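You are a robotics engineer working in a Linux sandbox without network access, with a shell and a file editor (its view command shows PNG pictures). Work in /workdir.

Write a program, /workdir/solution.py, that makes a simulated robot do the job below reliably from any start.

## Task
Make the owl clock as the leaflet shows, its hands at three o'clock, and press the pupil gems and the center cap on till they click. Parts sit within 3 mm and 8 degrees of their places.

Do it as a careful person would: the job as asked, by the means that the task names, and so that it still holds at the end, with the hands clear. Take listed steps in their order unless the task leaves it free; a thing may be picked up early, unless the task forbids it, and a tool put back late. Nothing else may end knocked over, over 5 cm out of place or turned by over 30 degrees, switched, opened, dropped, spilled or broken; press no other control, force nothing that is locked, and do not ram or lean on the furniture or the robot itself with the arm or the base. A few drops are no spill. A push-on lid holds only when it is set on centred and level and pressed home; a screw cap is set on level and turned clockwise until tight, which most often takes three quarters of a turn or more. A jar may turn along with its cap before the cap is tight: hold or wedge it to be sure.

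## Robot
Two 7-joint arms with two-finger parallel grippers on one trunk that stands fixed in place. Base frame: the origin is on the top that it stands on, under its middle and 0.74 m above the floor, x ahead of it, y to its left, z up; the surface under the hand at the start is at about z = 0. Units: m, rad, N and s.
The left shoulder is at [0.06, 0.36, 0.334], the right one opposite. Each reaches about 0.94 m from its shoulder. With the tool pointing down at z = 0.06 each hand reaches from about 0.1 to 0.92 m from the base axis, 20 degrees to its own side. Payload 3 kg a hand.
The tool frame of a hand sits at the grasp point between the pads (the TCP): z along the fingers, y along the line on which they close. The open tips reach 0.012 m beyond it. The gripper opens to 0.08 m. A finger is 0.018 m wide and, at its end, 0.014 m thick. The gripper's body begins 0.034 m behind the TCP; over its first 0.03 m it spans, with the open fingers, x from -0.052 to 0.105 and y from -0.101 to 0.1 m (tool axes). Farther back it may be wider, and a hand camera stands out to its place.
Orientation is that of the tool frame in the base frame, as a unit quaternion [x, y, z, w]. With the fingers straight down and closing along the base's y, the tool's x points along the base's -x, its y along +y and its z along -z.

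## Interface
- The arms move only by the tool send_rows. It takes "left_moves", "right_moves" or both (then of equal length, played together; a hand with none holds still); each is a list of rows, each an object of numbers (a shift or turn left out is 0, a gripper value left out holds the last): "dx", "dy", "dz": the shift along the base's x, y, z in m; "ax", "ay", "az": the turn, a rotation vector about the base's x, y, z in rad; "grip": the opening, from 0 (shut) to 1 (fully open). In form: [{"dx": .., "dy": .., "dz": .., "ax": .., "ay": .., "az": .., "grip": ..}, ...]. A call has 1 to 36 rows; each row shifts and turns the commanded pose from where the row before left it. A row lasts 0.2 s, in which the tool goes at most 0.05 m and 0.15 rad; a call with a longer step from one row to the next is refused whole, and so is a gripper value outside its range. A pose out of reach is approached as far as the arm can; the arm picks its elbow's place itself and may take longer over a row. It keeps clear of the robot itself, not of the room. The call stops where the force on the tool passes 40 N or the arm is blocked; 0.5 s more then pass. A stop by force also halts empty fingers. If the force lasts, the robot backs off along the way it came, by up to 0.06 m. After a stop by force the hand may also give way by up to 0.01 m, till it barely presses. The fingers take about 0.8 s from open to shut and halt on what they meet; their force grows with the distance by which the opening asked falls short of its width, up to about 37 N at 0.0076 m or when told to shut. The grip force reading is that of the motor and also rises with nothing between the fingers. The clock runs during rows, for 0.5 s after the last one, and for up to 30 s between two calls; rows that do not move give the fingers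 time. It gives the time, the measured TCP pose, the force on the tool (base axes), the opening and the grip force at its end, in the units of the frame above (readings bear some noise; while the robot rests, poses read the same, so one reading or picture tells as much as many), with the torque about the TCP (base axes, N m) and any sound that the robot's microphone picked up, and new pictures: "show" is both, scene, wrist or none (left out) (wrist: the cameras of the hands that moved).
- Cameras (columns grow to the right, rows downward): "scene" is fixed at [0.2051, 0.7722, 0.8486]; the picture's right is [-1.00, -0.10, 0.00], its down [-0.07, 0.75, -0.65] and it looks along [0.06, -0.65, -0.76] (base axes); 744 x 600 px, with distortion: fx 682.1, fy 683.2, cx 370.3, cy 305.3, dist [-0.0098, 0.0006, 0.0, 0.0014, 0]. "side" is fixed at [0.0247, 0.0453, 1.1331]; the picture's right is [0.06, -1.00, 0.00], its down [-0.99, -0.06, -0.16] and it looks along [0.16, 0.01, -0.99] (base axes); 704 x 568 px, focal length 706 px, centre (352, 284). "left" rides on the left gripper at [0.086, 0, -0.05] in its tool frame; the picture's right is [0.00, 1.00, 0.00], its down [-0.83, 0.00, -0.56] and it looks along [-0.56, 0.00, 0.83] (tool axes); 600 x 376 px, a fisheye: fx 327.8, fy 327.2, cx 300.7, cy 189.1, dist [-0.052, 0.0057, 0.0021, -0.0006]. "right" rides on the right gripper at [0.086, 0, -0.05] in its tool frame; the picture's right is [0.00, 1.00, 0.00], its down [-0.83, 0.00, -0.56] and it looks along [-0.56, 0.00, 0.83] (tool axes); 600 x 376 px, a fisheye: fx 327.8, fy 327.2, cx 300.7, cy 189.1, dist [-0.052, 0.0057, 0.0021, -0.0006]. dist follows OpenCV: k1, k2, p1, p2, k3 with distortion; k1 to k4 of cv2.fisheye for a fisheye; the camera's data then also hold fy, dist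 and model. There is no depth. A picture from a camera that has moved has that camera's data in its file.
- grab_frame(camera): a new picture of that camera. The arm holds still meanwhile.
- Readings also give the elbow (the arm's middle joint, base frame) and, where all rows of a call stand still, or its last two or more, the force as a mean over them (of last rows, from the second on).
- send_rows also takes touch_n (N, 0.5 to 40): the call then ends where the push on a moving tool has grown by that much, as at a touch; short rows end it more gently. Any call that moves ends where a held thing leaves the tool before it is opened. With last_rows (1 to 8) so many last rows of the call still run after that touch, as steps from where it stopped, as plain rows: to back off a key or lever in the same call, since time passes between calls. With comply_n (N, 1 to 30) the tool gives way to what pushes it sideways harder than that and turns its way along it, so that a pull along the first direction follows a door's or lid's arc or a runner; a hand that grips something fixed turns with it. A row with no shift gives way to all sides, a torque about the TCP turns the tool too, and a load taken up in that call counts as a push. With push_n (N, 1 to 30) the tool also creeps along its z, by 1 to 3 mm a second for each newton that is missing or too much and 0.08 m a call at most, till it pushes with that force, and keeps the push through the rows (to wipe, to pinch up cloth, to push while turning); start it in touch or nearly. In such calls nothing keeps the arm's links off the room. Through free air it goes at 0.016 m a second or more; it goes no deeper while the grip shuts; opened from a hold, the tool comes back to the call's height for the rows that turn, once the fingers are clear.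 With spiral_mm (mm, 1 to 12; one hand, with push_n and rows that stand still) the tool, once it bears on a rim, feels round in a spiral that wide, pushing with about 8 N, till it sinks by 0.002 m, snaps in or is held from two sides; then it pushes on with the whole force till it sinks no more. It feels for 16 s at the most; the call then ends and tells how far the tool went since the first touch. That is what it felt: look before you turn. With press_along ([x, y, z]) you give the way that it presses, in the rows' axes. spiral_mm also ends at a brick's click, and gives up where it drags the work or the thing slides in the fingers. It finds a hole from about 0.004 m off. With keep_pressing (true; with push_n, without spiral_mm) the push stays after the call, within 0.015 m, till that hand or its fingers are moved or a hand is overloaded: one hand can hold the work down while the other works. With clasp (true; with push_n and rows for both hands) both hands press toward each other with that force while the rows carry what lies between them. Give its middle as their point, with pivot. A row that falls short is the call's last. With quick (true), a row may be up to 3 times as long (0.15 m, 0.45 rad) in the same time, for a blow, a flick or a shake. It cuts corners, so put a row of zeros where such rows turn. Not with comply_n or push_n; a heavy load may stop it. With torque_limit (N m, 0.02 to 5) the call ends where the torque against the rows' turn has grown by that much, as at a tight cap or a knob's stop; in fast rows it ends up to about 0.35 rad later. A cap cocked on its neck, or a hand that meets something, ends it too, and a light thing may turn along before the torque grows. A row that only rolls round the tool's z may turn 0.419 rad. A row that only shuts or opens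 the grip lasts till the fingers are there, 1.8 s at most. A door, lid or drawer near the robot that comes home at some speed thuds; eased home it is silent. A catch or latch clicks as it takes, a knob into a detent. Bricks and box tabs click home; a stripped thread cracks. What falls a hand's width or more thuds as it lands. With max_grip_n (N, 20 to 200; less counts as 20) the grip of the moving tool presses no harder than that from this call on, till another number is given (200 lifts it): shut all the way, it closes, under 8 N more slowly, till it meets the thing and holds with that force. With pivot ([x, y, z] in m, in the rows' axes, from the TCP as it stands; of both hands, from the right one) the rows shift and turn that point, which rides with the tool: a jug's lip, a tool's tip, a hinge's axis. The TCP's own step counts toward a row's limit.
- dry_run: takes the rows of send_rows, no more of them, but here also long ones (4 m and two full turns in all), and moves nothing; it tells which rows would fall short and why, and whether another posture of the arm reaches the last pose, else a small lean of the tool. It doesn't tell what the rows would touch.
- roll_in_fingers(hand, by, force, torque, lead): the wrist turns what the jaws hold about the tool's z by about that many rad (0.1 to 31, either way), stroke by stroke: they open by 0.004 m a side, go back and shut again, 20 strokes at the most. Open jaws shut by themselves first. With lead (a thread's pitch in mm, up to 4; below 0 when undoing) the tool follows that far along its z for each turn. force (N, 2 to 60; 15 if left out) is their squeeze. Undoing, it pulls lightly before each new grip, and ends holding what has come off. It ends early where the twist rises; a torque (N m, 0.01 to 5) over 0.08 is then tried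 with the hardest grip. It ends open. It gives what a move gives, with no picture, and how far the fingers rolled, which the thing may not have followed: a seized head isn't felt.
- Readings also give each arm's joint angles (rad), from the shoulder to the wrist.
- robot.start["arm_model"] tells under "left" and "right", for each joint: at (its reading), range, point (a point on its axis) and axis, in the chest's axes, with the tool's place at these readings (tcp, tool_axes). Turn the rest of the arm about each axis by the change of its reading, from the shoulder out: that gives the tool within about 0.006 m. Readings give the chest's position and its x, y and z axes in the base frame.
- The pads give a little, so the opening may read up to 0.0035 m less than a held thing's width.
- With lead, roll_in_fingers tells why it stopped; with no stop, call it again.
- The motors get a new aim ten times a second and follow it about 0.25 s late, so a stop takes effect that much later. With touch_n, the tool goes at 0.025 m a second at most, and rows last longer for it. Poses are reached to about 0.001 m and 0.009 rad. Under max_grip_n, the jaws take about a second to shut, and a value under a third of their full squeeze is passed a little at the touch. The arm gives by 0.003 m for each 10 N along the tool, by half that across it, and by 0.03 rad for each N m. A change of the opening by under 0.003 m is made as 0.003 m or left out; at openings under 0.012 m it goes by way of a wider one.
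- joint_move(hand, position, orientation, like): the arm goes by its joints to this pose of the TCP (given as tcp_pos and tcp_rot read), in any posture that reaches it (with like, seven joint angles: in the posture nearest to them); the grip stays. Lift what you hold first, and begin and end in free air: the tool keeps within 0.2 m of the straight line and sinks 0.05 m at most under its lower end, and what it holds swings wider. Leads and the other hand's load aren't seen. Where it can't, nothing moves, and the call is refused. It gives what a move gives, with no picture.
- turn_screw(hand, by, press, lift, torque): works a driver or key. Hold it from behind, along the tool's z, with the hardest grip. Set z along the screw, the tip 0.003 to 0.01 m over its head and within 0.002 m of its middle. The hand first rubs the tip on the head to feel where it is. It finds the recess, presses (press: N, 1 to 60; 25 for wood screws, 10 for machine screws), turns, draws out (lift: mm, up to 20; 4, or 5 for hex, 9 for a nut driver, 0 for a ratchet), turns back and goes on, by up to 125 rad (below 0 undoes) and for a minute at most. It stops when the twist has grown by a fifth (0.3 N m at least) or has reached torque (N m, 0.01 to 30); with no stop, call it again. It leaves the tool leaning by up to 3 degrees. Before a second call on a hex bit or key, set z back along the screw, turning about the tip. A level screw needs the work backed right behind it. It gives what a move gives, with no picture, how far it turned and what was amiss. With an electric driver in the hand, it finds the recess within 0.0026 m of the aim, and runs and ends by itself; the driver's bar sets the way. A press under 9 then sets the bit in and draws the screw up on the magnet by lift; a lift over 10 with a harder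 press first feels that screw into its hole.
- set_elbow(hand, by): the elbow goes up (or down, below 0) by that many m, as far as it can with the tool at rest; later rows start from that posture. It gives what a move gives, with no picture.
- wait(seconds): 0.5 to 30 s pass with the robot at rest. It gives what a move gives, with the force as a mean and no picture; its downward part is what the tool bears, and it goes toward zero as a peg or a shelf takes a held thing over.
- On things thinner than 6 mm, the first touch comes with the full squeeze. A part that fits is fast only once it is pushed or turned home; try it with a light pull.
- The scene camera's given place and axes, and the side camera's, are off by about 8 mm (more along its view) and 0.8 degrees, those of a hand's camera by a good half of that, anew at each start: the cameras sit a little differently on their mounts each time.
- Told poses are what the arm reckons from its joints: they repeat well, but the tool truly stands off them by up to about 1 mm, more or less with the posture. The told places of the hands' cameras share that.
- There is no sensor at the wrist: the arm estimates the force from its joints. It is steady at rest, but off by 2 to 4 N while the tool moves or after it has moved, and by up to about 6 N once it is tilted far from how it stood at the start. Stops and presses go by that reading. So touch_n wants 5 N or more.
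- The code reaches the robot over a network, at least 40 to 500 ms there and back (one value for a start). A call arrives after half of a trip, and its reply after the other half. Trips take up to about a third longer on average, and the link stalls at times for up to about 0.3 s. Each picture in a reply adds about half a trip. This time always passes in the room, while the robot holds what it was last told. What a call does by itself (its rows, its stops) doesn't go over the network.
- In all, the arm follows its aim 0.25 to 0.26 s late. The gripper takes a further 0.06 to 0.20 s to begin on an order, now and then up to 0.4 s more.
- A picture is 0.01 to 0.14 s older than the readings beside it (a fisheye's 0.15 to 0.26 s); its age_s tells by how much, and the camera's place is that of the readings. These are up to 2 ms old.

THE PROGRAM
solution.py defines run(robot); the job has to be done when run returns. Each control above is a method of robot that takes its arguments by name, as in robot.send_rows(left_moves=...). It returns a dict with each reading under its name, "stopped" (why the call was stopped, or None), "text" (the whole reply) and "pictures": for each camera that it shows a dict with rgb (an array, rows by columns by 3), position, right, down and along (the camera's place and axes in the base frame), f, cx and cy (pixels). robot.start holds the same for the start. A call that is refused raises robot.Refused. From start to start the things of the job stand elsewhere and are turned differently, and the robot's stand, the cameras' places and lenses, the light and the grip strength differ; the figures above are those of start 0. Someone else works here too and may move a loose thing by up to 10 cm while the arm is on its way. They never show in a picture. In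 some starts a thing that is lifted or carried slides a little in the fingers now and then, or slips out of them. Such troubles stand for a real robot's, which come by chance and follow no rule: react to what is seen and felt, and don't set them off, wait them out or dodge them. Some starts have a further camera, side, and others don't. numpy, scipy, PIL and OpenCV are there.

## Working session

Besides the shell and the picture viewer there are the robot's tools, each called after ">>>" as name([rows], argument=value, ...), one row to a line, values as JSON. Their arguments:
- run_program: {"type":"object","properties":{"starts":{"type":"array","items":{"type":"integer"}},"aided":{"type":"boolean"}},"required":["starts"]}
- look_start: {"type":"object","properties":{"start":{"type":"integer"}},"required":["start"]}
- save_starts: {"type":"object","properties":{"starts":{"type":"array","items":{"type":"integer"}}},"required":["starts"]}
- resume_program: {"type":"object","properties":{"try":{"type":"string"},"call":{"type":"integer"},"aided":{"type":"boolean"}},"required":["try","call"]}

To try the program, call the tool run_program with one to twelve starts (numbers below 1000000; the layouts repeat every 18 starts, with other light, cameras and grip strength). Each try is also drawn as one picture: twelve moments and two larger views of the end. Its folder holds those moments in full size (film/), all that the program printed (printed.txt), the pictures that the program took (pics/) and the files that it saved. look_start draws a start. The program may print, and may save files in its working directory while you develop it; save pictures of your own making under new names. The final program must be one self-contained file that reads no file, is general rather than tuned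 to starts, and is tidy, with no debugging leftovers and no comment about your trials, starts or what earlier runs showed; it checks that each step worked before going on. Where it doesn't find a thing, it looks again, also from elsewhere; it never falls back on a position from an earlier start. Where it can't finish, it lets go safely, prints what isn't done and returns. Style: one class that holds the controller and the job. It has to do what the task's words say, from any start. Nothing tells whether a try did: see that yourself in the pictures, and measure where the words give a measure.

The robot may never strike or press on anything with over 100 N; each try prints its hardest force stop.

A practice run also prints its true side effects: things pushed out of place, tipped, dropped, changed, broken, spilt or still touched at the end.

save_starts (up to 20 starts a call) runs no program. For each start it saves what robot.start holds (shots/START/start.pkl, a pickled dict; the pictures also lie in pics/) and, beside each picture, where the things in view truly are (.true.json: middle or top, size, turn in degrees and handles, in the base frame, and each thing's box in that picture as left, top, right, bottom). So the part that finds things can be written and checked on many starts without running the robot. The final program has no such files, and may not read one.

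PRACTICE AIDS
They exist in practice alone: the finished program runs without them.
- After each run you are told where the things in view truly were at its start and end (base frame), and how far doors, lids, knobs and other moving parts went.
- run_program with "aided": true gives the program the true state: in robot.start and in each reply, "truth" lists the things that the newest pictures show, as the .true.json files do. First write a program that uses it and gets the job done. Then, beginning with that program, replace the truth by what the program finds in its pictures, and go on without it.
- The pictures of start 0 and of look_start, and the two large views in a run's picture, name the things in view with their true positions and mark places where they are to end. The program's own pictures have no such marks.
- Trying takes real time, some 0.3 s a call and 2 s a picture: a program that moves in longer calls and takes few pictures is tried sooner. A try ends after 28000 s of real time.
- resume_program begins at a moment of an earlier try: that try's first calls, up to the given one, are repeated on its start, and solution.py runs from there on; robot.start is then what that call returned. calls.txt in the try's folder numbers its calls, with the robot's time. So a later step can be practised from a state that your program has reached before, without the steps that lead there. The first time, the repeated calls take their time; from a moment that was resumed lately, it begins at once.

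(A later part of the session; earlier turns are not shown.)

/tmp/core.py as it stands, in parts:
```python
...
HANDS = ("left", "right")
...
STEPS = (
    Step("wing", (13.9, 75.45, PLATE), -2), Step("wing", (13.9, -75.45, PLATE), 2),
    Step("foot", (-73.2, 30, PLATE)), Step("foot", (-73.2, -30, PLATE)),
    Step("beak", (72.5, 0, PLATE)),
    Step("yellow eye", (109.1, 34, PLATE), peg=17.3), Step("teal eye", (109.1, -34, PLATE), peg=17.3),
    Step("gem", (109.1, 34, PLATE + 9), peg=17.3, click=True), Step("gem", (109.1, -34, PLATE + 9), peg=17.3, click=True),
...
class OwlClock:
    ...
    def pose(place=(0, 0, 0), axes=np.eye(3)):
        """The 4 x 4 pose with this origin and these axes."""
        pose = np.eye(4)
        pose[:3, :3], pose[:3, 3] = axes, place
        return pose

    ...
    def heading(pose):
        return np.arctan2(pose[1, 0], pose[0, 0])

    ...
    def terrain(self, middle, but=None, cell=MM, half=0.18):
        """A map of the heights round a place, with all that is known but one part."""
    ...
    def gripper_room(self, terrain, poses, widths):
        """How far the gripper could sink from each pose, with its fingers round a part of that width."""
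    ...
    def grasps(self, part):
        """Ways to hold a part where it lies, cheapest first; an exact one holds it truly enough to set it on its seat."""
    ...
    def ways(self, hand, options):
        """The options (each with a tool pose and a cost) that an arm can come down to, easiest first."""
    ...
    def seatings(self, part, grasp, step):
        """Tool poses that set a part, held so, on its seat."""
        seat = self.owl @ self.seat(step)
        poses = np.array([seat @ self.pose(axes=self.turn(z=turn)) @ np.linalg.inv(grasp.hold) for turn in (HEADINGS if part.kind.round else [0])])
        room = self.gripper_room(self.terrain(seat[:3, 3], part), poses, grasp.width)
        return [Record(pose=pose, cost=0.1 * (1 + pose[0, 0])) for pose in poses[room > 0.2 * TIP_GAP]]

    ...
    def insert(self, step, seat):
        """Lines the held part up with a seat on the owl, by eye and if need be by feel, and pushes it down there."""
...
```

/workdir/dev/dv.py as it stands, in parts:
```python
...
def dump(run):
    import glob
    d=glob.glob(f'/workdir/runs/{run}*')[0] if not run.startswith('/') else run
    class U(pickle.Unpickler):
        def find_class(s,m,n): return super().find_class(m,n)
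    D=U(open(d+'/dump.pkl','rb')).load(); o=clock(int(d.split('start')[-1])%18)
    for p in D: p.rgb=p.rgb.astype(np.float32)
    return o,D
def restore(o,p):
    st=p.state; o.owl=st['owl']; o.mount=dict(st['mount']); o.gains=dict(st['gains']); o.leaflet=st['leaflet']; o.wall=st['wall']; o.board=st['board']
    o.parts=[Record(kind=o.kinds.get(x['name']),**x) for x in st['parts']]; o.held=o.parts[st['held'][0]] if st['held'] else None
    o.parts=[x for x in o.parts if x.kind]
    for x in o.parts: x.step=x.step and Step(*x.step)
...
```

```bash
cd /workdir && cat src/82_look.py src/60_move.py
```

```text
    # ------------------------------------------------------------------ looking

    def look(self, place, distance, hands=HANDS, unlike=(), slant=0.4):
        """A picture of a place, from a side and with a turn of the hand unlike those of earlier pictures; or None."""
        heading, pitch, far = self.lattice(HEADINGS, [-0.1, 0.15, 0.4, 0.7], [distance, distance + 0.06]).T
        poses = self.stances(heading, pitch)
        gaze = poses[:, :3, :3] @ GAZE
        poses[:, :3, 3] = place - gaze * far[:, None] - poses[:, :3, :3] @ LENS
        poses[:, 2, 3] = np.maximum(poses[:, 2, 3], TRAVEL_HEIGHT)
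        costs = 2 * np.abs(np.arccos(-gaze[:, 2]) - slant) + 8 * (far - distance)
        for earlier in unlike:
            costs += 8 * np.maximum(0.5 - np.arccos(np.clip(gaze @ earlier.told[:3, 2], -1, 1)), 0)
            costs += 0.5 * np.maximum(poses[:, :3, 1] @ earlier.tool[:3, 1], 0)
        ways = []
        for hand in [self.active] if self.held else hands:
            angles, strain = self.postures(hand, poses)
            effort = 0.1 * np.abs(angles - self.joints(hand)).max(1) if hand == self.active else 0.6
            ways += [Record(total=total, hand=hand, above=angles[k], pose=poses[k])
                     for k, total in enumerate(costs + strain + effort) if np.isfinite(total)]
        for _ in ways[:6]:
            way = min(ways, key=lambda way: way.total + self.setbacks(way.hand, way.pose))
            if self.reach(way):
                return self.snap(way.hand)
        return None

    def find_owl(self, hands=HANDS):
        """Looks for the owl from several places; the picture that shows it, or None."""
        pictures = []
        for y in (0.05 if self.owl is None else self.owl[1, 3], 0.2, -0.1, 0.35, -0.25):
            picture = self.look(np.array([0.32, y, 0.0]), 0.4, hands, pictures[-1:], 0.15)
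            if picture is not None:
                pictures.append(picture)
                if self.spot_owl(picture):
                    return picture
        return None

    def calibrate(self, hand):
        """Measures how a camera sits on its hand, from four sides of the owl."""
        for _ in range(4):
            pictures, apparent = [], []
            for distance, slant in ((0.2, 0.3), (0.16, 0.55), (0.16, 0.55), (0.17, 0.4)):
                picture = self.look(self.placed(self.owl, [0.02, 0, 0]), distance, [hand], pictures, slant)
                if picture is not None and self.spot_owl(picture):
                    pictures.append(picture)
                    apparent.append(self.owl[:3, 3])
            if len(pictures) > 2:
                fit = self.fit(self.body, self.laid(self.owl, DIAL_TOP), pictures, FLAT, (8, 8, 5, 3, 2, 2), apparent=np.array(apparent))
                if min(fit.shares) > 0.6:
                    self.owl = fit.pose
                    return True
            self.mount[hand] = np.zeros(6)
            self.find_owl([hand])
        return False

    def survey(self):
        """Finds the owl and the board, calibrates both cameras and takes stock of the parts."""
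        first = self.find_owl(["left"])
        if first is None:
            return False
        self.spot_board([first])
        for hand, side in zip(HANDS, (1, -1)):
            if not self.calibrate(hand):
                return False
            places = self.board.pose[:3, 3] + np.array([[-0.05, 0, 0], [0, 0.22 * side, 0]])
            pictures = list(filter(None, [self.look(place, 0.36, [hand], slant=0.15) for place in places]))
            if hand == "left":
                self.spot_board(pictures)
            for picture in pictures:
                self.balance(picture)
                self.notice(picture)
        return True

    def search(self, name, near):
        """Looks for a missing part near a place and all over the table, then again with the owl slid away from there."""
        places = [near] + [self.board.pose[:3, 3] + [x, y, 0] for x in (0.02, -0.19) for y in (0, 0.25, -0.25)]
        seen = [[] for _ in places]
        for again, least in enumerate((0.25, 0.05)):
            if again:
                way = near - self.owl[:3, 3]
                self.make_room((self.owl[None, :3, 3] + 0.07 * way / max(np.linalg.norm(way), 0.07)) * [1, 1, 0])
            for place, pictures in zip(places, seen):
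                picture = self.look(place * [1, 1, 0], 0.28, unlike=pictures, slant=0.2)
                if picture is not None:
                    pictures.append(picture)
                    self.keep_track(picture, self.kinds[name], least)
                    if self.loose(name):
                        return

    def keep_track(self, picture, *wanted):
        """Brings the owl and the loose parts up to date with a picture."""
        in_view = self.sample(1 - self.blind(picture), self.project(picture, self.owl[None, None, :3, 3])).any()
        if in_view and not self.fit_owl([picture], self.owl):
            self.spot_owl(picture)
        self.notice(picture, *wanted)

    def inspect(self, part):
        """Measures how a part lies from two close views; forgets it if it isn't there."""
        blobs, pictures, least = [], [], max(0.7 - 0.1 * self.doubts(part.pose), 0.5)
        place = np.minimum(self.placed(part.pose, part.kind.middle), [1, 1, DIAL_TOP])
        for turn in range(5):
            picture = self.look(place, 0.18, [pictures[0].hand] if len(pictures) == 1 else HANDS, pictures)
            pictures += filter(None, [picture])
            near = [blob for blob in self.blobs(picture, part.kind, part) if np.linalg.norm(blob.place - place) < 0.13] if picture else []
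            if near:
                blobs.append(min(near, key=lambda blob: np.linalg.norm(blob.place - place)))
                place = blobs[-1].place
                fit = self.recognise(part.kind, blobs[-2:], part)
                if len(blobs) > 1 and fit.support > least:
                    part.pose, part.flat = fit.pose, fit.flat
                    self.keep_track(picture)
                    return True
            elif turn > len(blobs):
                break
        self.doubted.append(part.pose[:3, 3])
        self.forget(part)
        return False

    def blade_turn(self, part, seat, picture):
        """How far from its seat's direction the picture shows a clock hand's blade; 0 if it shows none."""
        blade = self.solid(self.lattice(np.linspace(15, 27, 7), [-2, 0, 2]), 1.6)
        turns = np.radians(np.arange(-180, 180, 3))
        points = np.array([self.placed(self.moved(seat, 0, UP * turn), blade) for turn in turns])
        cue = self.cue(picture, part.kind.look, self.sample(picture.rgb, self.project(picture, points))).mean(1)
        return turns[(cue - 0.001 * np.abs(turns)).argmax()] * (cue.max() > 0.6)

    def seated(self, part, step, *pictures):
        """Whether these pictures together show the part down on its seat; notes how far it is turned there."""
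        pictures = list(filter(None, pictures))
        if not pictures or not self.fit_owl(pictures, self.owl):
            return False
        seat = self.owl @ self.seat(step)
        turn = self.blade_turn(part, seat, pictures[-1]) if step.name in POINTERS else 0
        fit = self.fit_part(part, self.moved(seat, 0, UP * turn), pictures, PEGGED, (6, 3, 2))
        off = self.offset(self.moved(seat, 0, UP * turn), fit.pose)
        part.askew = turn + off[5]
        borne_out = fit.points > 15 and fit.support > (0.3 if step.click else 0.6)
        return borne_out and np.linalg.norm(off[:3]) < 2.5 * MM and np.linalg.norm(off[3:5]) < 0.09

    def confirm(self, part, step):
        """Checks a part that was just put on, if need be from another side too, and counts it as fitted if it is home."""
        first = self.snap(self.active)
        if self.seated(part, step, first) or self.seated(part, step, self.look(part.pose[:3, 3], 0.18, unlike=[first], slant=0.6)):
            part.step, part.pose = step, self.owl @ self.seat(step)
        return part.step is step

    # ------------------------------------------------------------------ moving

    def tool(self, hand):
        return self.pose(self.state[hand + "_tcp_pos"], Rotation.from_quat(self.state[hand + "_tcp_rot"]).as_matrix())

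    def joints(self, hand):
        return np.array(self.state[hand + "_joint angles"])

    def opening(self, hand):
        return self.state[hand + "_opening"]

    def note(self, reply):
        """Keeps a call's readings, and whether a click was heard."""
        self.state = reply
        self.clicked |= any(sound in str(reply.get("heard")) for sound in ("snap", "click"))

    def rows(self, hand, goal, stride=0.04):
        """Rows that lead the commanded pose straight to the goal."""
        way = self.offset(self.aim[hand], goal)
        count = int(min(36, max(np.linalg.norm(way[:3]) / stride, np.linalg.norm(way[3:]) / 0.12) + 1))
        return [dict(zip(("dx", "dy", "dz", "ax", "ay", "az"), map(float, way / count)))] * count

    def send(self, hand, rows, goal=None, **options):
        """Plays rows; true if they ran through and the tool stands at the goal."""
        self.note(self.robot.send_rows(**{hand + "_moves": rows}, **options))
        arrived = (goal is not None and not self.state["stopped"]
                   and np.linalg.norm(self.offset(self.tool(hand), goal) * [1, 1, 1, 0.1, 0.1, 0.1]) < 4 * MM)
        self.aim[hand] = goal if arrived else self.tool(hand)
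        return arrived

    def glide(self, hand, goal, stride=0.04, **options):
        return self.send(hand, self.rows(hand, goal, stride), goal, **options)

    def jaws(self, hand, width, **options):
        self.send(hand, [{"grip": float(np.clip(width / FULL_OPENING, 0, 1))}], self.aim[hand], **options)

    def route(self, hand, goal):
        """Postures that lead the arm to the goal on clear straight lines in joint space; none if there is no way."""
        start = self.joints(hand)
        ends = np.array([start, goal])
        lifted = [self.moved(self.tool_at(hand, angles), shift) for angles in ends
                  for shift in ((0, 0, 0.06), (0.05, 0, 0.15), (0.12, 0, 0.1))]
        near = self.solve(hand, np.array(lifted), np.repeat(ends, 3, 0))[0]
        between = start + (goal - start) * self.random.uniform(0, 1, (150, 7)) + self.random.normal(0, 0.4, (150, 7)) - [0, 0.3, 0, 0.3, 0, 0, 0]
        nodes = np.vstack([ends, near, np.clip(between, *(self.arms[hand].range + [0.1, -0.1]).T)])
        room = self.clearance(hand, nodes, floor=0.05)
        needed = min(0.03, room[0] - 0.004, room[1] - 0.004)
        nodes = nodes[room > needed]
        length = np.linalg.norm((nodes[:, None] - nodes) * [1, 1, 1, 1, 0.5, 0.5, 0.2], axis=2) + 0.5
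        lowest = min(TRAVEL_HEIGHT, self.tool(hand)[2, 3], self.tool_at(hand, goal)[2, 3]) - 0.012
        for _ in range(300):
            distance, previous = shortest_path(length, indices=1, return_predecessors=True)
            if np.isinf(distance[0]):
                break
            path = [0]
            while path[-1] != 1:
                path.append(previous[path[-1]])
            for a, b in zip(path, path[1:]):
                line = np.linspace(nodes[a], nodes[b], int(12 * length[a, b]))
                turns, shifts = self.link_poses(hand, line)
                height = (turns[:, 6] @ self.arms[hand].tool[:3, 3] + shifts[:, 6])[:, 2]
                if self.clearance(hand, line, floor=0.05).min() < needed or height.min() < lowest:
                    length[a, b] = length[b, a] = np.inf
                    break
            else:
                return list(nodes[path[1:]])
        return []

    def hop(self, hand, angles, halvings=2):
        """A short move by the joints or, where the robot refuses that, in halves and in the end by rows."""
        pose = self.tool_at(hand, angles)
        try:
            self.note(self.robot.joint_move(hand=hand, position=pose[:3, 3].tolist(), like=angles.tolist(),
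                                            orientation=Rotation.from_matrix(pose[:3, :3]).as_quat().tolist()))
        except self.robot.Refused:
            if not halvings:
                return self.glide(hand, pose)
            return all(self.hop(hand, end, halvings - 1) for end in ((self.joints(hand) + angles) / 2, angles))
        self.aim[hand] = self.tool(hand) if self.state["stopped"] else pose
        return not self.state["stopped"]

    def swing(self, hand, goal):
        """Takes the arm to a posture through free air; false if it doesn't get there."""
        path = self.route(hand, goal) or self.route(hand, goal)
        for node in path:
            start = self.joints(hand)
            pieces = int(np.abs((node - start) * [1, 1, 1, 1, 0.7, 0.7, 0.2]).max() / 1.1) + 1
            if not all(self.hop(hand, angles) for angles in np.linspace(start, node, pieces + 1)[1:]):
                return False
        return bool(path)

    def rise(self, hand):
        """Lifts the tool straight up to the height at which it travels."""
        if self.aim[hand][2, 3] < TRAVEL_HEIGHT - 0.005:
            self.glide(hand, self.moved(self.aim[hand], UP * (TRAVEL_HEIGHT - self.aim[hand][2, 3])), 0.025)

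    def park(self, hand):
        self.rise(hand)
        if np.abs(self.joints(hand) - self.rest_posture(hand)).max() > 0.3:
            self.swing(hand, self.rest_posture(hand))

    def reach(self, way):
        """Brings an arm to the posture in which a way begins, with the other arm parked; remembers a failure."""
        self.park(self.other(way.hand))
        self.active = way.hand
        self.rise(way.hand)
        arrived = self.swing(way.hand, way.above)
        if not arrived and (self.held is None or self.holding()):
            self.failures.append((way.hand, way.pose))
        return arrived
```

```bash
cd /workdir && cat dev/log.py dev/brief.sh dev/resume.py; wc runs/034_start120/log.txt; dev/brief.sh runs/034_start120 150 | sed 's/time_s.*//' | grep -v "snap" | head -120
```

```text
import pickle,sys,copy,traceback,time
np.set_printoptions(precision=1,suppress=True,linewidth=200)
NM={'wing':'owl wing','foot':'owl foot','beak':'owl beak','yellow eye':'yellow eye disc','teal eye':'teal eye disc','gem':'pupil gem','hour hand':'hour hand','minute hand':'minute hand','cap':'center cap'}
class Spy:
    def __init__(s,r,d): s.r=r; s.d=d; s.start=r.start; s.Refused=r.Refused; s.n=0
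    def __getattr__(s,name):
        def call(**k):
            s.n+=1
            try: r=getattr(s.r,name)(**k)
            except s.r.Refused as e: s.d.log('REFUSED',name,str(e)[:60],'\n   from',s.d.joints(k['hand']).round(2).tolist() if 'hand' in k else '','to',np.round(k.get('like',0),2).tolist(),k.get('hand')); raise
            if r.get('truth'): s.d.truth=r['truth']
            if 'fall' in r.get('text','') and 'short' in r['text']: s.d.log('SHORT',r['text'][-200:].replace('\n',' / '))
            if r.get('stopped') or r.get('heard'): s.d.log('REPLY',name,(r.get('stopped') or '')[:90],r.get('heard') or '')
            return r
        return call
class Dev(OwlClock):
    def __init__(s,robot):
        s.f=open('log.txt','w'); s.dump=[]; s.truth=None; s.depth=0
        super().__init__(Spy(robot,s))
    def log(s,*a): print('%4.0f #%d'%(s.state['time_s'],s.robot.n)+' '*s.depth,*a,file=s.f,flush=True)
    def snap(s,hand):
        p=super().snap(hand); p.n=len(s.dump)
        q=copy.copy(p); q.rgb=np.round(p.rgb).astype(np.uint8); q.by=sys._getframe(1).f_code.co_name; q.truth=s.truth
        q.state=dict(owl=s.owl,mount=copy.deepcopy(s.mount),gains=dict(s.gains),leaflet=s.leaflet,wall=s.wall,board=s.board,held=[i for i,x in enumerate(s.parts) if x is s.held],parts=[{k:(tuple(v) if isinstance(v,Step) else v) for k,v in vars(x).items() if k!='kind'} for x in s.parts])
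        s.dump.append(q); return p
    def fit(s,model,pose,pictures,slack,*a,**k):
        f=super().fit(model,pose,pictures,slack,*a,**k); who=sys._getframe(1).f_code.co_name; up=sys._getframe(2).f_code.co_name
        if who!="fits":
            e=s.offset(pose,f.pose)
            if up in('pick','follow_hold'): e=np.r_[e[:3]@pictures[-1].tool[:3,:3],e[3:]@pictures[-1].tool[:3,:3]]
            s.log('fit',up,'owl' if model is s.body else model[0][0],[p.n for p in pictures],'s%.2f n%d'%(f.support,f.points),e[:3]*1e3,np.degrees(e[3:]))
        return f
    def send(s,hand,rows,goal=None,**k):
        ok=super().send(hand,rows,goal,**k)
        if not ok and goal is not None and not s.state['stopped']:
            s.log('FELL',hand,s.joints(hand).round(3).tolist(),s.joints(s.other(hand)).round(3).tolist(),'room %.0f'%(1e3*s.clearance(hand,s.joints(hand)[None])[0]),s.state['text'][:260].replace('\n',' / '))
        if k or not ok or 'grip' in rows[0]:
            e=s.offset(goal,s.tool(hand)) if goal is not None else np.zeros(6)
            s.log('send',hand[0],ok,' '.join('%s=%s'%(a[:5],b) for a,b in k.items() if a!='press_along') or 'grip'*('grip' in rows[0]),'z%.1f'%(s.tool(hand)[2,3]*1e3),e[:3]*1e3,np.degrees(e[3:]),'F%s'%np.array(s.state[hand+'_ft_force']),'w%.1f'%(s.opening(hand)*1e3))
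        return ok
def show(v):
    if isinstance(v,Record):
        if hasattr(v,'above'): return 'way(%s %s tot%.1f g%.1f w%.0f at%s z%s yaw%.0f)'%(v.hand,getattr(v,'final',''),v.total,getattr(v,'cost',0),getattr(v,'width',0)*1e3,(v.pose[:3,3]*1e3).round(),np.round(v.pose[:3,2],2).tolist(),np.degrees(OwlClock.heading(v.pose@np.diag([-1,1,-1,1]))))
        if hasattr(v,'name'): return '%s%s h%.0f l%.0f%s'%(v.name,v.pose[:3,3]*1e3,np.degrees(OwlClock.heading(v.pose)),np.degrees(OwlClock.lean(v.pose)),'' if v.flat else ' TILTED')
        if hasattr(v,'rgb'): return 'pic%d'%v.n
        if hasattr(v,'support'): return 'fit s%.2f %s'%(v.support,getattr(v,'flat',''))
    return str(v[0]) if isinstance(v,tuple) else str(v)[:40] if not isinstance(v,(np.ndarray,list)) else '..'
def wrap(name):
    base=getattr(OwlClock,name)
    def f(s,*a,**k):
        s.depth+=1; r=base(s,*a,**k); s.depth-=1
        if not(name in('reach','look') and r or name=='follow_hold' and not r): s.log(name.upper(),*[show(x) for x in a[:1] if name!='recognise'],'->',show(r))
        if name=='calibrate': s.log('mount',s.mount[a[0]]*1e3)
        if name=='survey': s.log([show(p) for p in s.parts],s.leaflet)
        return r
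    setattr(Dev,name,f)
for n in 'reach look find_owl calibrate survey search forget inspect plan pick lay put_on insert seated do_step recognise follow_hold drag press make_room guide set_time unseated mend'.split():
    if hasattr(OwlClock,n): wrap(n)
def run(robot):
    d=Dev(robot)
    try: d.build()
    except Exception: traceback.print_exc(); d.log(traceback.format_exc())
    finally: pickle.dump(d.dump,open('dump.pkl','wb'))
#!/bin/bash
# short view of a run's log
grep -E "SLIP|PLAN|PICK.*False|LAY|PUT_ON|INSERT.*False|SEATED.*False|DO_STEP.*False|REFUSED|REACH|SEARCH|FORGET|FIND_OWL|DRAG|PRESS|FOLLOW|spira|heard|snap|thud|FELL|MAKE_ROOM.*True|GUIDE|MEND|Error|INSPECT.*False|blocked|left the|40 N" $1/log.txt | sed -e 's/  */ /g' | cut -c1-${2:-170}
"""usage: resume.py RUN PICTURE [extra.py ...] -> solution.py that goes on from the state known at that picture (needs shots/START)"""
import sys,pickle,base64,os
sys.path.insert(0,'/workdir/dev')
from dv import *
run,k=sys.argv[1],int(sys.argv[2]); o,D=dump(run); n=int(run.split('start')[-1])
st=pickle.load(open(f'/workdir/shots/{n}/start.pkl','rb')); st={a:st[a] for a in('arm_model','chest position')}
blob=base64.b64encode(pickle.dumps((st,D[k].state))).decode()
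extra=''.join(open(f).read() for f in sys.argv[3:])
open('/tmp/x.py','w').write(open('/workdir/dev/log.py').read()+f'''
import base64
def resumed(robot,cls=None):
    st,S=pickle.loads(base64.b64decode("{blob}"))
    robot.start.update(st); o=(cls or Dev)(robot)
    o.owl=S['owl']; o.mount=S['mount']; o.gains=S['gains']; o.leaflet=S['leaflet']; o.wall=S['wall']; o.board=S['board']; o.berth=o.owl[:3,3]
    o.parts=[Record(kind=o.kinds[x['name']],**x) for x in S['parts']]; o.held=o.parts[S['held'][0]] if S['held'] else None
    for x in o.parts: x.step=x.step and STEPS[STEPS.index(Step(*x.step))]
    o.active=min(HANDS,key=lambda h:-np.abs(o.joints(h)-o.rest_posture(h)).max())
    return o
COUNT=12
def work(d):
    for step in [s for s in STEPS if all(p.step is not s for p in d.parts)][:COUNT]:
        if not d.do_step(step): break
        d.set_time()
def run(robot):
    d=resumed(robot)
    try: work(d)
    except Exception: traceback.print_exc(); d.log(traceback.format_exc())
    finally: pickle.dump(d.dump,open('dump.pkl','wb'))
'''+extra)
os.system('cd /workdir; ./build.sh /tmp/x.py')
  960 14316 74988 runs/034_start120/log.txt
 8 #4 FIND_OWL .. -> pic0
 84 #50 PLAN wing[339.4 457.6 8.9] h179 l0 -> way(left True tot3.5 g1.7 w33 at[332. 458. 26.] z[-0.15, 0.0, -0.99] yaw179)
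 110 #69 PUT_ON wing -> False
 125 #79 LAY wing -> None
 133 #86 PLAN wing[330.3 -0.2 8.2] h0 l0 -> way(left False tot2.0 g2.0 w30 at[358. -0. 24.] z[0.0, 0.0, -1.0] yaw0)
 161 #111 LAY wing -> None
 168 #118 PLAN wing[330.3 -1.5 8.2] h-0 l0 -> way(left False tot2.0 g2.0 w30 at[358. -2. 24.] z[0.0, 0.0, -1.0] yaw-0)
 196 #143 LAY wing -> None
 204 #150 PLAN wing[330.6 -2. 8.3] h0 l0 -> way(left False tot2.0 g2.0 w30 at[359. -2. 24.] z[0.0, 0.0, -1.0] yaw0)
 231 #175 LAY wing -> None
 239 #182 PLAN wing[330.3 -2.1 8.2] h1 l0 -> way(left False tot2.0 g2.0 w30 at[358. -2. 24.] z[0.0, 0.0, -1.0] yaw1)
 260 #201 FOLLOW_HOLD pic47 -> True
 269 #210 LAY wing -> None
 277 #217 PLAN wing[330.4 -0.1 8.1] h-1 l0 -> way(left False tot2.0 g2.0 w30 at[358. -0. 24.] z[0.0, 0.0, -1.0] yaw-1)
 305 #242 LAY wing -> None
 313 #249 PLAN wing[330.1 -1.3 8.2] h1 l0 -> way(left False tot2.0 g2.0 w30 at[358. -1. 24.] z[0.0, 0.0, -1.0] yaw1)
 341 #274 LAY wing -> None
 348 #281 PLAN wing[330.4 -1.7 8.3] h1 l0 -> way(left False tot2.0 g2.0 w30 at[358. -1. 24.] z[0.0, 0.0, -1.0] yaw1)
 376 #306 LAY wing -> None
 385 #313 PLAN wing[330.8 -1.8 8.1] h1 l0 -> way(left False tot2.0 g2.0 w30 at[359. -1. 24.] z[0.0, 0.0, -1.0] yaw1)
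 412 #338 LAY wing -> None
 420 #345 PLAN wing[330. -1.2 8. ] h1 l0 -> way(left False tot2.5 g2.5 w30 at[358. -1. 24.] z[0.0, 0.0, -1.0] yaw1)
 447 #370 LAY wing -> None
 456 #377 PLAN wing[330. -1.2 8.2] h1 l0 -> way(left False tot2.0 g2.0 w30 at[358. -1. 24.] z[0.0, 0.0, -1.0] yaw1)
 483 #402 LAY wing -> None
 491 #409 PLAN wing[330.2 -1.2 8.1] h1 l0 -> way(left False tot2.0 g2.0 w30 at[358. -1. 24.] z[0.0, 0.0, -1.0] yaw1)
 518 #434 LAY wing -> None
 526 #441 PLAN wing[330.3 -1.2 8.1] h-0 l0 -> way(left True tot2.4 g2.3 w33 at[342. -1. 26.] z[0.15, -0.0, -0.99] yaw-0)
 548 #459 REFUSED joint_move it found no way there; nothing moved 
 564 #474 PUT_ON wing -> True
 577 #484 PLAN wing[ 397.1 -141.2 8.1] h-131 l0 -> way(left True tot1.1 g1.0 w33 at[ 392. -147. 24.] z[0.0, 0.0, -1.0] yaw-131)
 592 #501 REPLY joint_move stopped (left hand): the held thing left the tool; the commanded pose is now the measured 
 593 #501 REACH way(left tot0.6 g0.0 w0 at[310. 105. 49.] z[0.01, -0.01, -1.0] yaw2) -> False
 593 #501 PUT_ON wing -> False
 596 #504 LAY wing -> None
 603 #510 PLAN wing[ 384.7 -160. 6. ] h-136 l11 TILTED -> way(left False tot1.2 g1.1 w29 at[ 397. -151. 22.] z[-0.09, 0.09, -0.99] yaw-135)
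 636 #535 LAY wing -> None
 644 #542 PLAN wing[328.9 1.7 8.3] h20 l0 -> way(left False tot2.0 g2.0 w30 at[355. 11. 24.] z[0.0, 0.0, -1.0] yaw20)
 671 #567 LAY wing -> None
 679 #574 PLAN wing[330. -0.8 8.1] h0 l0 -> way(left False tot2.0 g2.0 w30 at[358. -1. 24.] z[0.0, 0.0, -1.0] yaw0)
 706 #599 LAY wing -> None
 714 #606 PLAN wing[330.3 -1.6 8.3] h-0 l0 -> way(left False tot2.0 g2.0 w30 at[358. -2. 24.] z[0.0, 0.0, -1.0] yaw-0)
 735 #625 FOLLOW_HOLD pic140 -> True
 745 #634 LAY wing -> None
 752 #641 PLAN wing[329.1 -0.9 8.2] h-0 l0 -> way(left False tot2.0 g2.0 w30 at[357. -1. 24.] z[0.0, 0.0, -1.0] yaw-0)
 780 #666 LAY wing -> None
 788 #673 PLAN wing[329.7 -2. 8.1] h0 l0 -> way(left False tot2.0 g2.0 w30 at[358. -2. 24.] z[0.0, 0.0, -1.0] yaw0)
 816 #698 LAY wing -> None
 824 #705 PLAN wing[329.7 -1.8 8.2] h0 l0 -> way(left False tot2.0 g2.0 w30 at[358. -2. 24.] z[0.0, 0.0, -1.0] yaw0)
 851 #730 LAY wing -> None
 859 #737 PLAN wing[330.5 -1.3 8.3] h0 l0 -> way(left False tot2.0 g2.0 w30 at[358. -1. 24.] z[0.0, 0.0, -1.0] yaw0)
 888 #762 LAY wing -> None
 895 #769 PLAN wing[330.3 -0.6 8.2] h1 l0 -> way(left False tot2.0 g2.0 w30 at[358. -0. 24.] z[0.0, 0.0, -1.0] yaw1)
 915 #788 FOLLOW_HOLD pic176 -> True
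 924 #797 LAY wing -> None
 932 #804 PLAN wing[330.5 -1.5 8.1] h-0 l0 -> way(left True tot2.4 g2.3 w33 at[342. -1. 26.] z[0.15, -0.0, -0.99] yaw-0)
 963 #834 PUT_ON wing -> True
 977 #845 PLAN foot[168.3 175. 9. ] h-35 l0 -> way(right True tot1.1 g1.0 w36 at[166. 177. 25.] z[0.0, 0.0, -1.0] yaw145)
1016 #878 PUT_ON foot -> True
1028 #887 PLAN foot[109.4 73.6 0.2] h-172 l0 -> way(right True tot3.3 g2.0 w36 at[113. 74. 17.] z[-0.34, -0.05, -0.94] yaw-172)
1058 #908 FOLLOW_HOLD pic202 -> True
1070 #918 FELL right [1.861, 0.401, -0.527, 2.337, -0.435, 0.389, 1.721] [-1.229, -0.6, 0.026, 2.601, 0.014, 1.141, -1.583] room 48 
1070 #918 PUT_ON foot -> True
1080 #927 PLAN beak[319.7 30.6 8.7] h20 l0 -> way(right True tot1.0 g1.0 w24 at[325. 32. 24.] z[0.0, 0.0, -1.0] yaw20)
1109 #957 PUT_ON beak -> True
1119 #966 PLAN yellow eye[442.4 22.6 8.8] h120 l0 -> way(right True tot1.0 g1.0 w52 at[442. 23. 24.] z[0.0, 0.0, -1.0] yaw30)
1149 #996 PUT_ON yellow eye -> True
1162 #1005 PLAN teal eye[437.4 353.5 9. ] h-61 l0 -> way(left True tot1.2 g0.5 w52 at[437. 354. 24.] z[0.0, 0.0, -1.0] yaw-16)
1207 #1041 PUT_ON teal eye -> True
1219 #1051 PLAN gem[309.7 379.8 8.2] h-8 l0 -> way(left True tot2.9 g1.0 w18 at[310. 380. 24.] z[0.0, 0.0, -1.0] yaw127)
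1241 #1069 REFUSED joint_move it found no way there; nothing moved 
1259 #1083 send l False push_=12 spira=3.5 z58.6 [0. 0. 0.] [0. 0. 0.] F[-1.6 -2. 0.5] w17.7
1262 #1086 PUT_ON gem -> True
1277 #1098 PLAN gem[273.1 363.2 8.6] h85 l0 -> way(left True tot4.4 g1.0 w18 at[273. 363. 24.] z[0.0, 0.0, -1.0] yaw-163)
1293 #1107 REPLY send_rows stopped in row 1 (left hand): the arm was blocked (arm near the robot's body); the command 
1295 #1107 PICK gem[274. 362.9 8.9] h85 l0 -> False
1311 #1117 PLAN gem[272.8 362.7 9.1] h-170 l0 -> way(left True tot4.0 g0.5 w18 at[273. 363. 24.] z[0.0, 0.0, -1.0] yaw167)
1328 #1128 FELL left [-2.861, -0.215, 2.506, 2.918, -1.96, -0.133, -1.747] [0.01, -0.604, -0.009, 2.602, -0.007, 1.138, -1.566] room 31 
1328 #1128 PICK gem[274.4 362.6 9.3] h-170 l0 -> False
1330 #1129 FELL left [-2.81, -0.215, 2.457, 2.918, -1.969, -0.145, -1.738] [0.01, -0.604, -0.009, 2.602, -0.007, 1.138, -1.566] room 29 
1347 #1140 PLAN gem[273. 363. 8.7] h73 l0 -> way(left True tot3.8 g1.7 w18 at[273. 363. 26.] z[-0.09, -0.12, -0.99] yaw-129)
1368 #1158 REFUSED joint_move it found no way there; nothing moved 
1391 #1175 FELL left [0.981, 0.073, -0.44, 2.765, -0.41, 0.241, 1.33] [0.012, -0.604, -0.01, 2.602, -0.007, 1.138, -1.566] room 85 
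1391 #1175 PUT_ON gem -> True
1400 #1184 PLAN hour hand[194.3 30.4 8.6] h-31 l0 -> way(right True tot1.1 g1.0 w17 at[194. 30. 24.] z[0.0, 0.0, -1.0] yaw172)
1438 #1217 PUT_ON hour hand -> True
1452 #1229 PLAN minute hand[168.6 -79.2 8.7] h109 l0 -> way(right True tot2.6 g1.7 w17 at[168. -79. 26.] z[0.1, -0.11, -0.99] yaw131)
1486 #1259 PUT_ON minute hand -> True
1498 #1271 PLAN cap[320.1 -25.4 8.7] h-173 l0 -> way(right True tot1.0 g1.0 w16 at[320. -25. 24.] z[0.0, 0.0, -1.0] yaw74)
1532 #1302 FELL right [1.101, 0.461, 0.066, 2.072, -0.056, 0.613, 1.197] [-1.239, -0.6, 0.035, 2.601, 0.023, 1.141, -1.593] room 101 
1532 #1302 PUT_ON cap -> True
1549 #1317 MEND -> ..
```

```bash
cd /workdir && sed -n 1,135p runs/034_start120/log.txt | sed -e 's/  */ /g' | cut -c1-200 | awk 'NR>18' | head -90; cat dev/dv.py
```

```text
 36 #22 RECOGNISE -> fit s0.92 True
 36 #22 RECOGNISE -> fit s0.22 True
 36 #22 RECOGNISE -> fit s1.00 True
 36 #22 RECOGNISE -> fit s1.00 True
 36 #22 RECOGNISE -> fit s0.24 False
 47 #28 fit spot_owl owl [7] s0.90 n688 [ 1.8 2.3 -1.6] [-0.2 0.1 -0.4]
 52 #31 fit spot_owl owl [8] s0.80 n585 [-0.2 0.5 -1.5] [-0.2 -0.3 -0.5]
 56 #34 fit spot_owl owl [9] s0.88 n726 [-1.4 -1.4 -1.5] [ 0.2 -0.2 -0.5]
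 65 #37 fit spot_owl owl [10] s0.95 n764 [-1.6 0.1 -1.4] [ 0.2 0.1 -0.4]
 65 #37 fit f owl [7, 8, 9, 10] s0.88 n2758 [-1.1 -1.3 0. ] [-0. -0.1 0.4]
 65 #37 CALIBRATE right -> True
 65 #37 mount [-1.7 -0. -1.4 -5.1 1.6 -7. ]
 72 #43 RECOGNISE -> fit s0.97 True
 72 #43 RECOGNISE -> fit s0.83 True
 72 #43 SURVEY -> True
 72 #43 ['wing[339. 454.4 8.9] h178 l0', 'foot[107. 72.5 0.1] h-173 l0', 'foot[168. 174. 9.] h-36 l0', 'beak[317.5 28.5 9.1] h19 l0', 'yellow eye[440.1 19.8 9. ] h73 l0', 'teal eye[436.4 350.5 8.9] h8
 78 #47 RECOGNISE -> fit s0.99 True
 84 #50 RECOGNISE -> fit s0.99 True
 84 #50 INSPECT wing[339.4 457.6 8.9] h179 l0 -> True
 84 #50 PLAN wing[339.4 457.6 8.9] h179 l0 -> way(left True tot3.5 g1.7 w33 at[332. 458. 26.] z[-0.15, 0.0, -0.99] yaw179)
 96 #55 send l True grip z115.1 [-0. -0. 0.1] [-0.1 0. -0. ] F[-1.3 -0.2 0.2] w43.0
 98 #58 fit pick purple [15] s0.95 n155 [-0.3 0.8 0.8] [0. 0. 0.5]
 100 #59 send l True touch=12 z49.4 [ 0.5 0.6 -0.4] [ 0. 0.2 -0.1] F[-1.8 -0.2 2.5] w43.0
 101 #61 fit pick purple [15, 16] s0.95 n320 [0. 0.1 0.8] [-0.1 0. 0.5]
 103 #62 send l True touch=12 z24.3 [-0.1 -0. -0.5] [0. 0.1 0.1] F[-1. 0.1 1.5] w43.0
 104 #64 fit pick purple [15, 16, 17] s0.94 n482 [ 0.1 -0. 0.7] [-0.1 0. 0.5]
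 104 #64 fit pick purple [17] s0.92 n162 [-0.2 -0. 0. ] [-0.1 -0. 0. ]
 106 #65 send l True grip z24.3 [ 0. -0. -0.5] [0. 0.1 0.1] F[-0.8 0.2 1.8] w32.1
 107 #67 fit pick purple [18] s0.91 n142 [-0.1 -0.2 0. ] [-0.2 -0.1 -0. ]
 107 #67 fit pick purple [18] s0.91 n142 [-0. -0. -0.1] [-0. 0. 0.]
 110 #69 PICK wing[338.8 456.8 8.2] h178 l0 -> True
 110 #69 PUT_ON wing -> False
 118 #73 fit follow_hold purple [19] s0.95 n148 [0.5 0.3 0.1] [ 0.2 -0.1 -0.1]
 121 #75 send l True touch=12 z48.0 [-0.4 -0. -0.3] [ 0. -0.1 0. ] F[-1.1 0. 1.8] w32.1
 123 #76 send l True touch=6 z36.0 [ 0.7 0.7 -0.3] [ 0. -0.1 0. ] F[-0.9 -0.6 1.8] w32.1
 124 #78 send l True grip z36.2 [ 0.7 0.7 -0.1] [ 0. -0.1 0. ] F[-0.8 -0.6 2. ] w43.0
 125 #79 LAY wing -> None
 129 #83 RECOGNISE -> fit s0.99 True
 133 #86 RECOGNISE -> fit s0.99 True
 133 #86 INSPECT wing[330.3 -0.2 8.2] h0 l0 -> True
 133 #86 PLAN wing[330.3 -0.2 8.2] h0 l0 -> way(left False tot2.0 g2.0 w30 at[358. -0. 24.] z[0.0, 0.0, -1.0] yaw0)
 138 #88 send l True grip z115.4 [-0. 0.2 0.4] [-0. -0. 0.1] F[-2.6 -0.1 -0.1] w40.0
 140 #91 fit pick purple [22] s0.99 n161 [-0.3 0.3 0.4] [-0. -0. 0.2]
 142 #92 send l True touch=12 z49.5 [-0.2 -0.2 0.5] [0.1 0. 0.4] F[1.6 0.5 1. ] w40.0
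 143 #94 fit pick purple [22, 23] s0.96 n329 [-0.1 -0. 0.4] [-0. -0.1 0.1]
 145 #95 send l True touch=12 z23.9 [ 0.2 0.2 -0.1] [0.1 0.1 0.2] F[-0.9 0.4 0.4] w40.0
 146 #97 fit pick purple [22, 23, 24] s0.97 n514 [0.3 0.1 0.1] [0. 0.1 0. ]
 146 #97 fit pick purple [24] s0.96 n183 [ 0.2 0.2 -0. ] [ 0.1 0. -0.1]
 147 #98 send l True grip z24.2 [0.2 0.2 0.2] [-0. -0. 0.2] F[-0.7 0.3 0.6] w30.6
 148 #100 fit pick purple [25] s0.95 n167 [0.2 0.7 0. ] [-0. -0. -0.1]
 148 #100 fit pick purple [25] s0.97 n170 [ 0. 0. -0.2] [-0. 0. -0.]
 151 #102 PICK wing[330.6 0.2 8.1] h0 l0 -> True
 153 #105 fit follow_hold purple [26] s0.88 n155 [0. 0. 0.] [-0.1 0.1 0. ]
 157 #107 send l True touch=12 z41.9 [-0.6 0. -0.3] [ 0.1 -0.2 0.1] F[-2. -0.4 2. ] w30.6
 158 #108 send l True touch=6 z29.9 [ 0.2 -0.5 -0.3] [ 0.1 -0.2 -0. ] F[-2.3 -1. 1.6] w30.6
 160 #110 send l True grip z30.0 [ 0.1 -0.5 -0.2] [ 0.1 -0.2 -0. ] F[-2.4 -1.1 1.7] w41.5
 161 #111 LAY wing -> None
 164 #115 RECOGNISE -> fit s0.93 True
 168 #118 RECOGNISE -> fit s0.97 True
 168 #118 INSPECT wing[330.3 -1.5 8.2] h-0 l0 -> True
 168 #118 PLAN wing[330.3 -1.5 8.2] h-0 l0 -> way(left False tot2.0 g2.0 w30 at[358. -2. 24.] z[0.0, 0.0, -1.0] yaw-0)
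 174 #120 send l True grip z114.7 [ 0. 0. -0.3] [ 0.1 0.1 -0.2] F[-2.8 -0.2 0.9] w41.5
 176 #123 fit pick purple [29] s0.99 n156 [-0.2 0.4 0.4] [-0. -0.1 0.2]
 178 #124 send l True touch=12 z49.6 [-0.2 -0.1 0.6] [0.2 0.2 0. ] F[-1.3 1. 1.7] w41.5
 179 #126 fit pick purple [29, 30] s0.98 n324 [0. 0.1 0.5] [-0. -0.2 0.2]
 180 #127 send l True touch=12 z23.2 [-0.5 0.4 -0.7] [-0.1 -0.1 0. ] F[-0.9 -0.5 0.8] w41.5
 181 #129 fit pick purple [29, 30, 31] s0.97 n499 [ 0.2 -0.1 0.2] [0. 0. 0.]
 181 #129 fit pick purple [31] s0.98 n181 [-0.1 -0.1 0. ] [ 0.2 0. -0.1]
 183 #130 send l True grip z23.6 [-0.4 0.5 -0.3] [-0.1 -0.1 0. ] F[-0.8 -0.4 1.1] w30.7
 184 #132 fit pick purple [32] s0.98 n171 [ 0.1 0.7 -0. ] [ 0.1 0.2 -0.7]
 184 #132 fit pick purple [32] s0.97 n170 [ 0. -0. -0.4] [ 0.1 0. -0. ]
 186 #134 PICK wing[330.3 -1.1 8. ] h-0 l0 -> True
 189 #137 fit follow_hold purple [33] s0.88 n156 [-0. 0. -0.] [0.1 0.3 0.1]
 192 #139 send l True touch=12 z41.9 [ 0.3 0.2 -0.3] [-0.1 0.1 0. ] F[-0.7 1. 2.6] w30.7
 193 #140 send l True touch=6 z30.3 [ 0.6 -0.1 0.1] [-0.1 0.1 0. ] F[-1.3 0.4 2.4] w30.7
 195 #142 send l True grip z30.4 [ 0.5 -0.1 0.1] [-0.1 0.1 0. ] F[-1.2 0.3 2.5] w41.7
 196 #143 LAY wing -> None
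 200 #147 RECOGNISE -> fit s0.97 True
 204 #150 RECOGNISE -> fit s0.99 True
 204 #150 INSPECT wing[330.6 -2. 8.3] h0 l0 -> True
 204 #150 PLAN wing[330.6 -2. 8.3] h0 l0 -> way(left False tot2.0 g2.0 w30 at[359. -2. 24.] z[0.0, 0.0, -1.0] yaw0)
 209 #152 send l True grip z114.9 [-0.4 0.1 -0.1] [ 0.1 -0.1 -0.1] F[-1.7 -0.2 -0.6] w41.7
 211 #155 fit pick purple [36] s0.98 n154 [-0.2 0.3 0.5] [ 0. -0.1 0.2]
 213 #156 send l True touch=12 z49.3 [-0.2 -0.1 0.5] [ 0.2 -0. 0.1] F[-2.3 0.1 0.6] w41.7
 214 #158 fit pick purple [36, 37] s0.98 n321 [-0. 0.1 0.5] [ 0. -0.1 0.2]
 216 #159 send l True touch=12 z23.9 [ 0.1 -0.2 0. ] [ 0.2 -0. 0.1] F[-2.2 0.7 0.9] w41.7
 217 #161 fit pick purple [36, 37, 38] s0.95 n486 [0.2 0. 0.2] [0. 0.1 0.1]
 217 #161 fit pick purple [38] s0.93 n171 [ 0.2 0. -0. ] [ 0.1 0. -0.1]
 218 #162 send l True grip z23.9 [ 0.2 -0.1 0. ] [ 0.2 -0. 0.1] F[-2.3 0.8 1.1] w30.6
 219 #164 fit pick purple [39] s0.97 n165 [0.5 0.5 0. ] [ 0. 0.3 -0.4]
# dev helpers on top of the production core
import sys,os; sys.path[:0]=['/workdir','/tmp']
os.system('cd /workdir; cat src/[0-8]*.py > /tmp/core.py')
from lib import *
from core import *
import core
np.set_printoptions(precision=2,suppress=True,linewidth=170)
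class R: pass
def clock(s=1):
    r=R(); r.start=start(s); return OwlClock(r)
def load(run):
    S,T=pickle.load(open(f'/workdir/runs/{run}/shots.pkl','rb')); o=clock()
    P=[]
    for s in S:
        p=o.picture(s['cam'],s['hand'],s['tool'],s['opening']); p.tag=s['tag']; p.truth=s['truth']; P.append(p)
    return o,P,T
def overlay(o,p,model,pose,k=3,crop=None,reach=2,blind=None,gam=0.8):
    b=o.blind(p) if blind is None else blind
    pts,n,e=o.edges(p,model,pose,reach,b); uv=o.project(p,pts)
    im=(255*(p.rgb/255)**gam).astype(np.uint8)
    if crop: 
        c=o.project(p,pose[:3,3]); M=np.array([[k,0,crop/2-k*c[0]],[0,k,crop/2-k*c[1]]]); size=(crop,crop)
    else: M=np.array([[k,0,0],[0,k,0]],float); size=(int(600*k),int(376*k))
    im=cv2.warpAffine(im,M,size,flags=cv2.INTER_CUBIC); bb=cv2.warpAffine(b,M,size)
    im[(cv2.dilate(bb,np.ones((3,3)))-bb)>0]=(0,120,255)
    for u,nn,ee in zip(uv,n,e):
        ok=abs(ee-u@nn)<1; x=M@[*u,1]
        if 0<=x[0]<size[0]-1 and 0<=x[1]<size[1]-1: im[int(x[1]):int(x[1])+2,int(x[0]):int(x[0])+2]=(0,255,0) if ok else (255,255,255)
    return im
def sheet(ims,n,name='/tmp/v/a.png'):
    ims=list(ims)
    while len(ims)%n: ims.append(ims[0]*0)
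    save(name,np.vstack([np.hstack(ims[i:i+n]) for i in range(0,len(ims),n)]))
RUNS=['005_start1','007_start8','007_start6','007_start17','007_start10','007_start5']
def dump(run):
    import glob
    d=glob.glob(f'/workdir/runs/{run}*')[0] if not run.startswith('/') else run
    class U(pickle.Unpickler):
        def find_class(s,m,n): return super().find_class(m,n)
    D=U(open(d+'/dump.pkl','rb')).load(); o=clock(int(d.split('start')[-1])%18)
    for p in D: p.rgb=p.rgb.astype(np.float32)
    return o,D
def restore(o,p):
    st=p.state; o.owl=st['owl']; o.mount=dict(st['mount']); o.gains=dict(st['gains']); o.leaflet=st['leaflet']; o.wall=st['wall']; o.board=st['board']
    o.parts=[Record(kind=o.kinds.get(x['name']),**x) for x in st['parts']]; o.held=o.parts[st['held'][0]] if st['held'] else None
    o.parts=[x for x in o.parts if x.kind]
    for x in o.parts: x.step=x.step and Step(*x.step)
def crop(o,p,x,k=4,size=300,gam=0.6):
    c=o.project(p,np.array(x)); M=np.array([[k,0,size/2-k*c[0]],[0,k,size/2-k*c[1]]])
    return cv2.warpAffine((255*(p.rgb/255)**gam).astype(np.uint8),M,(size,size),flags=cv2.INTER_CUBIC)
```

```bash
cd /workdir && cat > /tmp/t1.py <<'E'
import sys; sys.path.insert(0,'/workdir/dev')
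from dv import *
o,D=dump('034_start120')
restore(o,D[29]); print(o.owl[:3,3], np.degrees(o.heading(o.owl)), o.leaflet)
for p in o.parts: print(p.name,p.pose[:3,3]*1e3,p.flat)
part=[p for p in o.parts if p.name=='wing' and abs(p.pose[1,3])<0.02][0]
G=o.grasps(part)
step=STEPS[0]
for g in G[:40]:
    if g.exact:
        seat=o.owl@o.seat(step)
        poses=np.array([seat@np.linalg.inv(g.hold)])
        room=o.gripper_room(o.terrain(seat[:3,3],part),poses,g.width)
        print(round(g.cost,2),g.pose[:3,3]*1e3,g.pose[:3,2],g.pose[:3,0],'room',room*1e3,[ [round(w.total,1) for w in o.ways(h,[g])] for h in HANDS],[ [round(w.total,1) for w in o.ways(h,o.seatings(part,g,step))] for h in HANDS])
E
python3 /tmp/t1.py
```

```text
[0.29 0.18 0.03] -0.03608944277615648 [-0.03  0.41]
wing [330.28  -1.48   8.17] True
foot [107.02  72.55   0.06] True
foot [167.99 174.04   9.03] True
beak [317.48  28.48   9.05] True
yellow eye [440.12  19.83   9.  ] True
teal eye [436.38 350.47   8.93] True
hour hand [193.01  28.93   8.97] True
minute hand [165.23 -81.04   8.98] True
gem [272.81 360.84   9.01] True
gem [309.78 377.38   8.98] True
wing [ 398.45 -141.25    9.02] True
cap [319.97 -24.82   9.  ] True
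2.32 [341.97  -1.49  25.53] [ 0.15 -0.   -0.99] [-0.99  0.   -0.15] room [3.7] [[np.float64(2.4)], [np.float64(2.4)]] [[np.float64(2.1)], [np.float64(0.1)]]
2.32 [341.97  -1.49  25.53] [ 0.15 -0.   -0.99] [ 0.99 -0.    0.15] room [3.7] [[np.float64(2.4)], [np.float64(2.4)]] [[], [np.float64(0.3)]]
2.55 [341.51  -1.49  26.43] [ 0.3  -0.   -0.96] [ 0.96 -0.    0.3 ] room [3.7] [[np.float64(2.8)], [np.float64(2.9)]] [[np.float64(3.0)], [np.float64(1.2)]]
2.62 [341.31  -1.49  26.66] [ 0.34 -0.   -0.94] [-0.94  0.   -0.34] room [3.7] [[np.float64(3.0)], [np.float64(3.0)]] [[], [np.float64(1.9)]]
```

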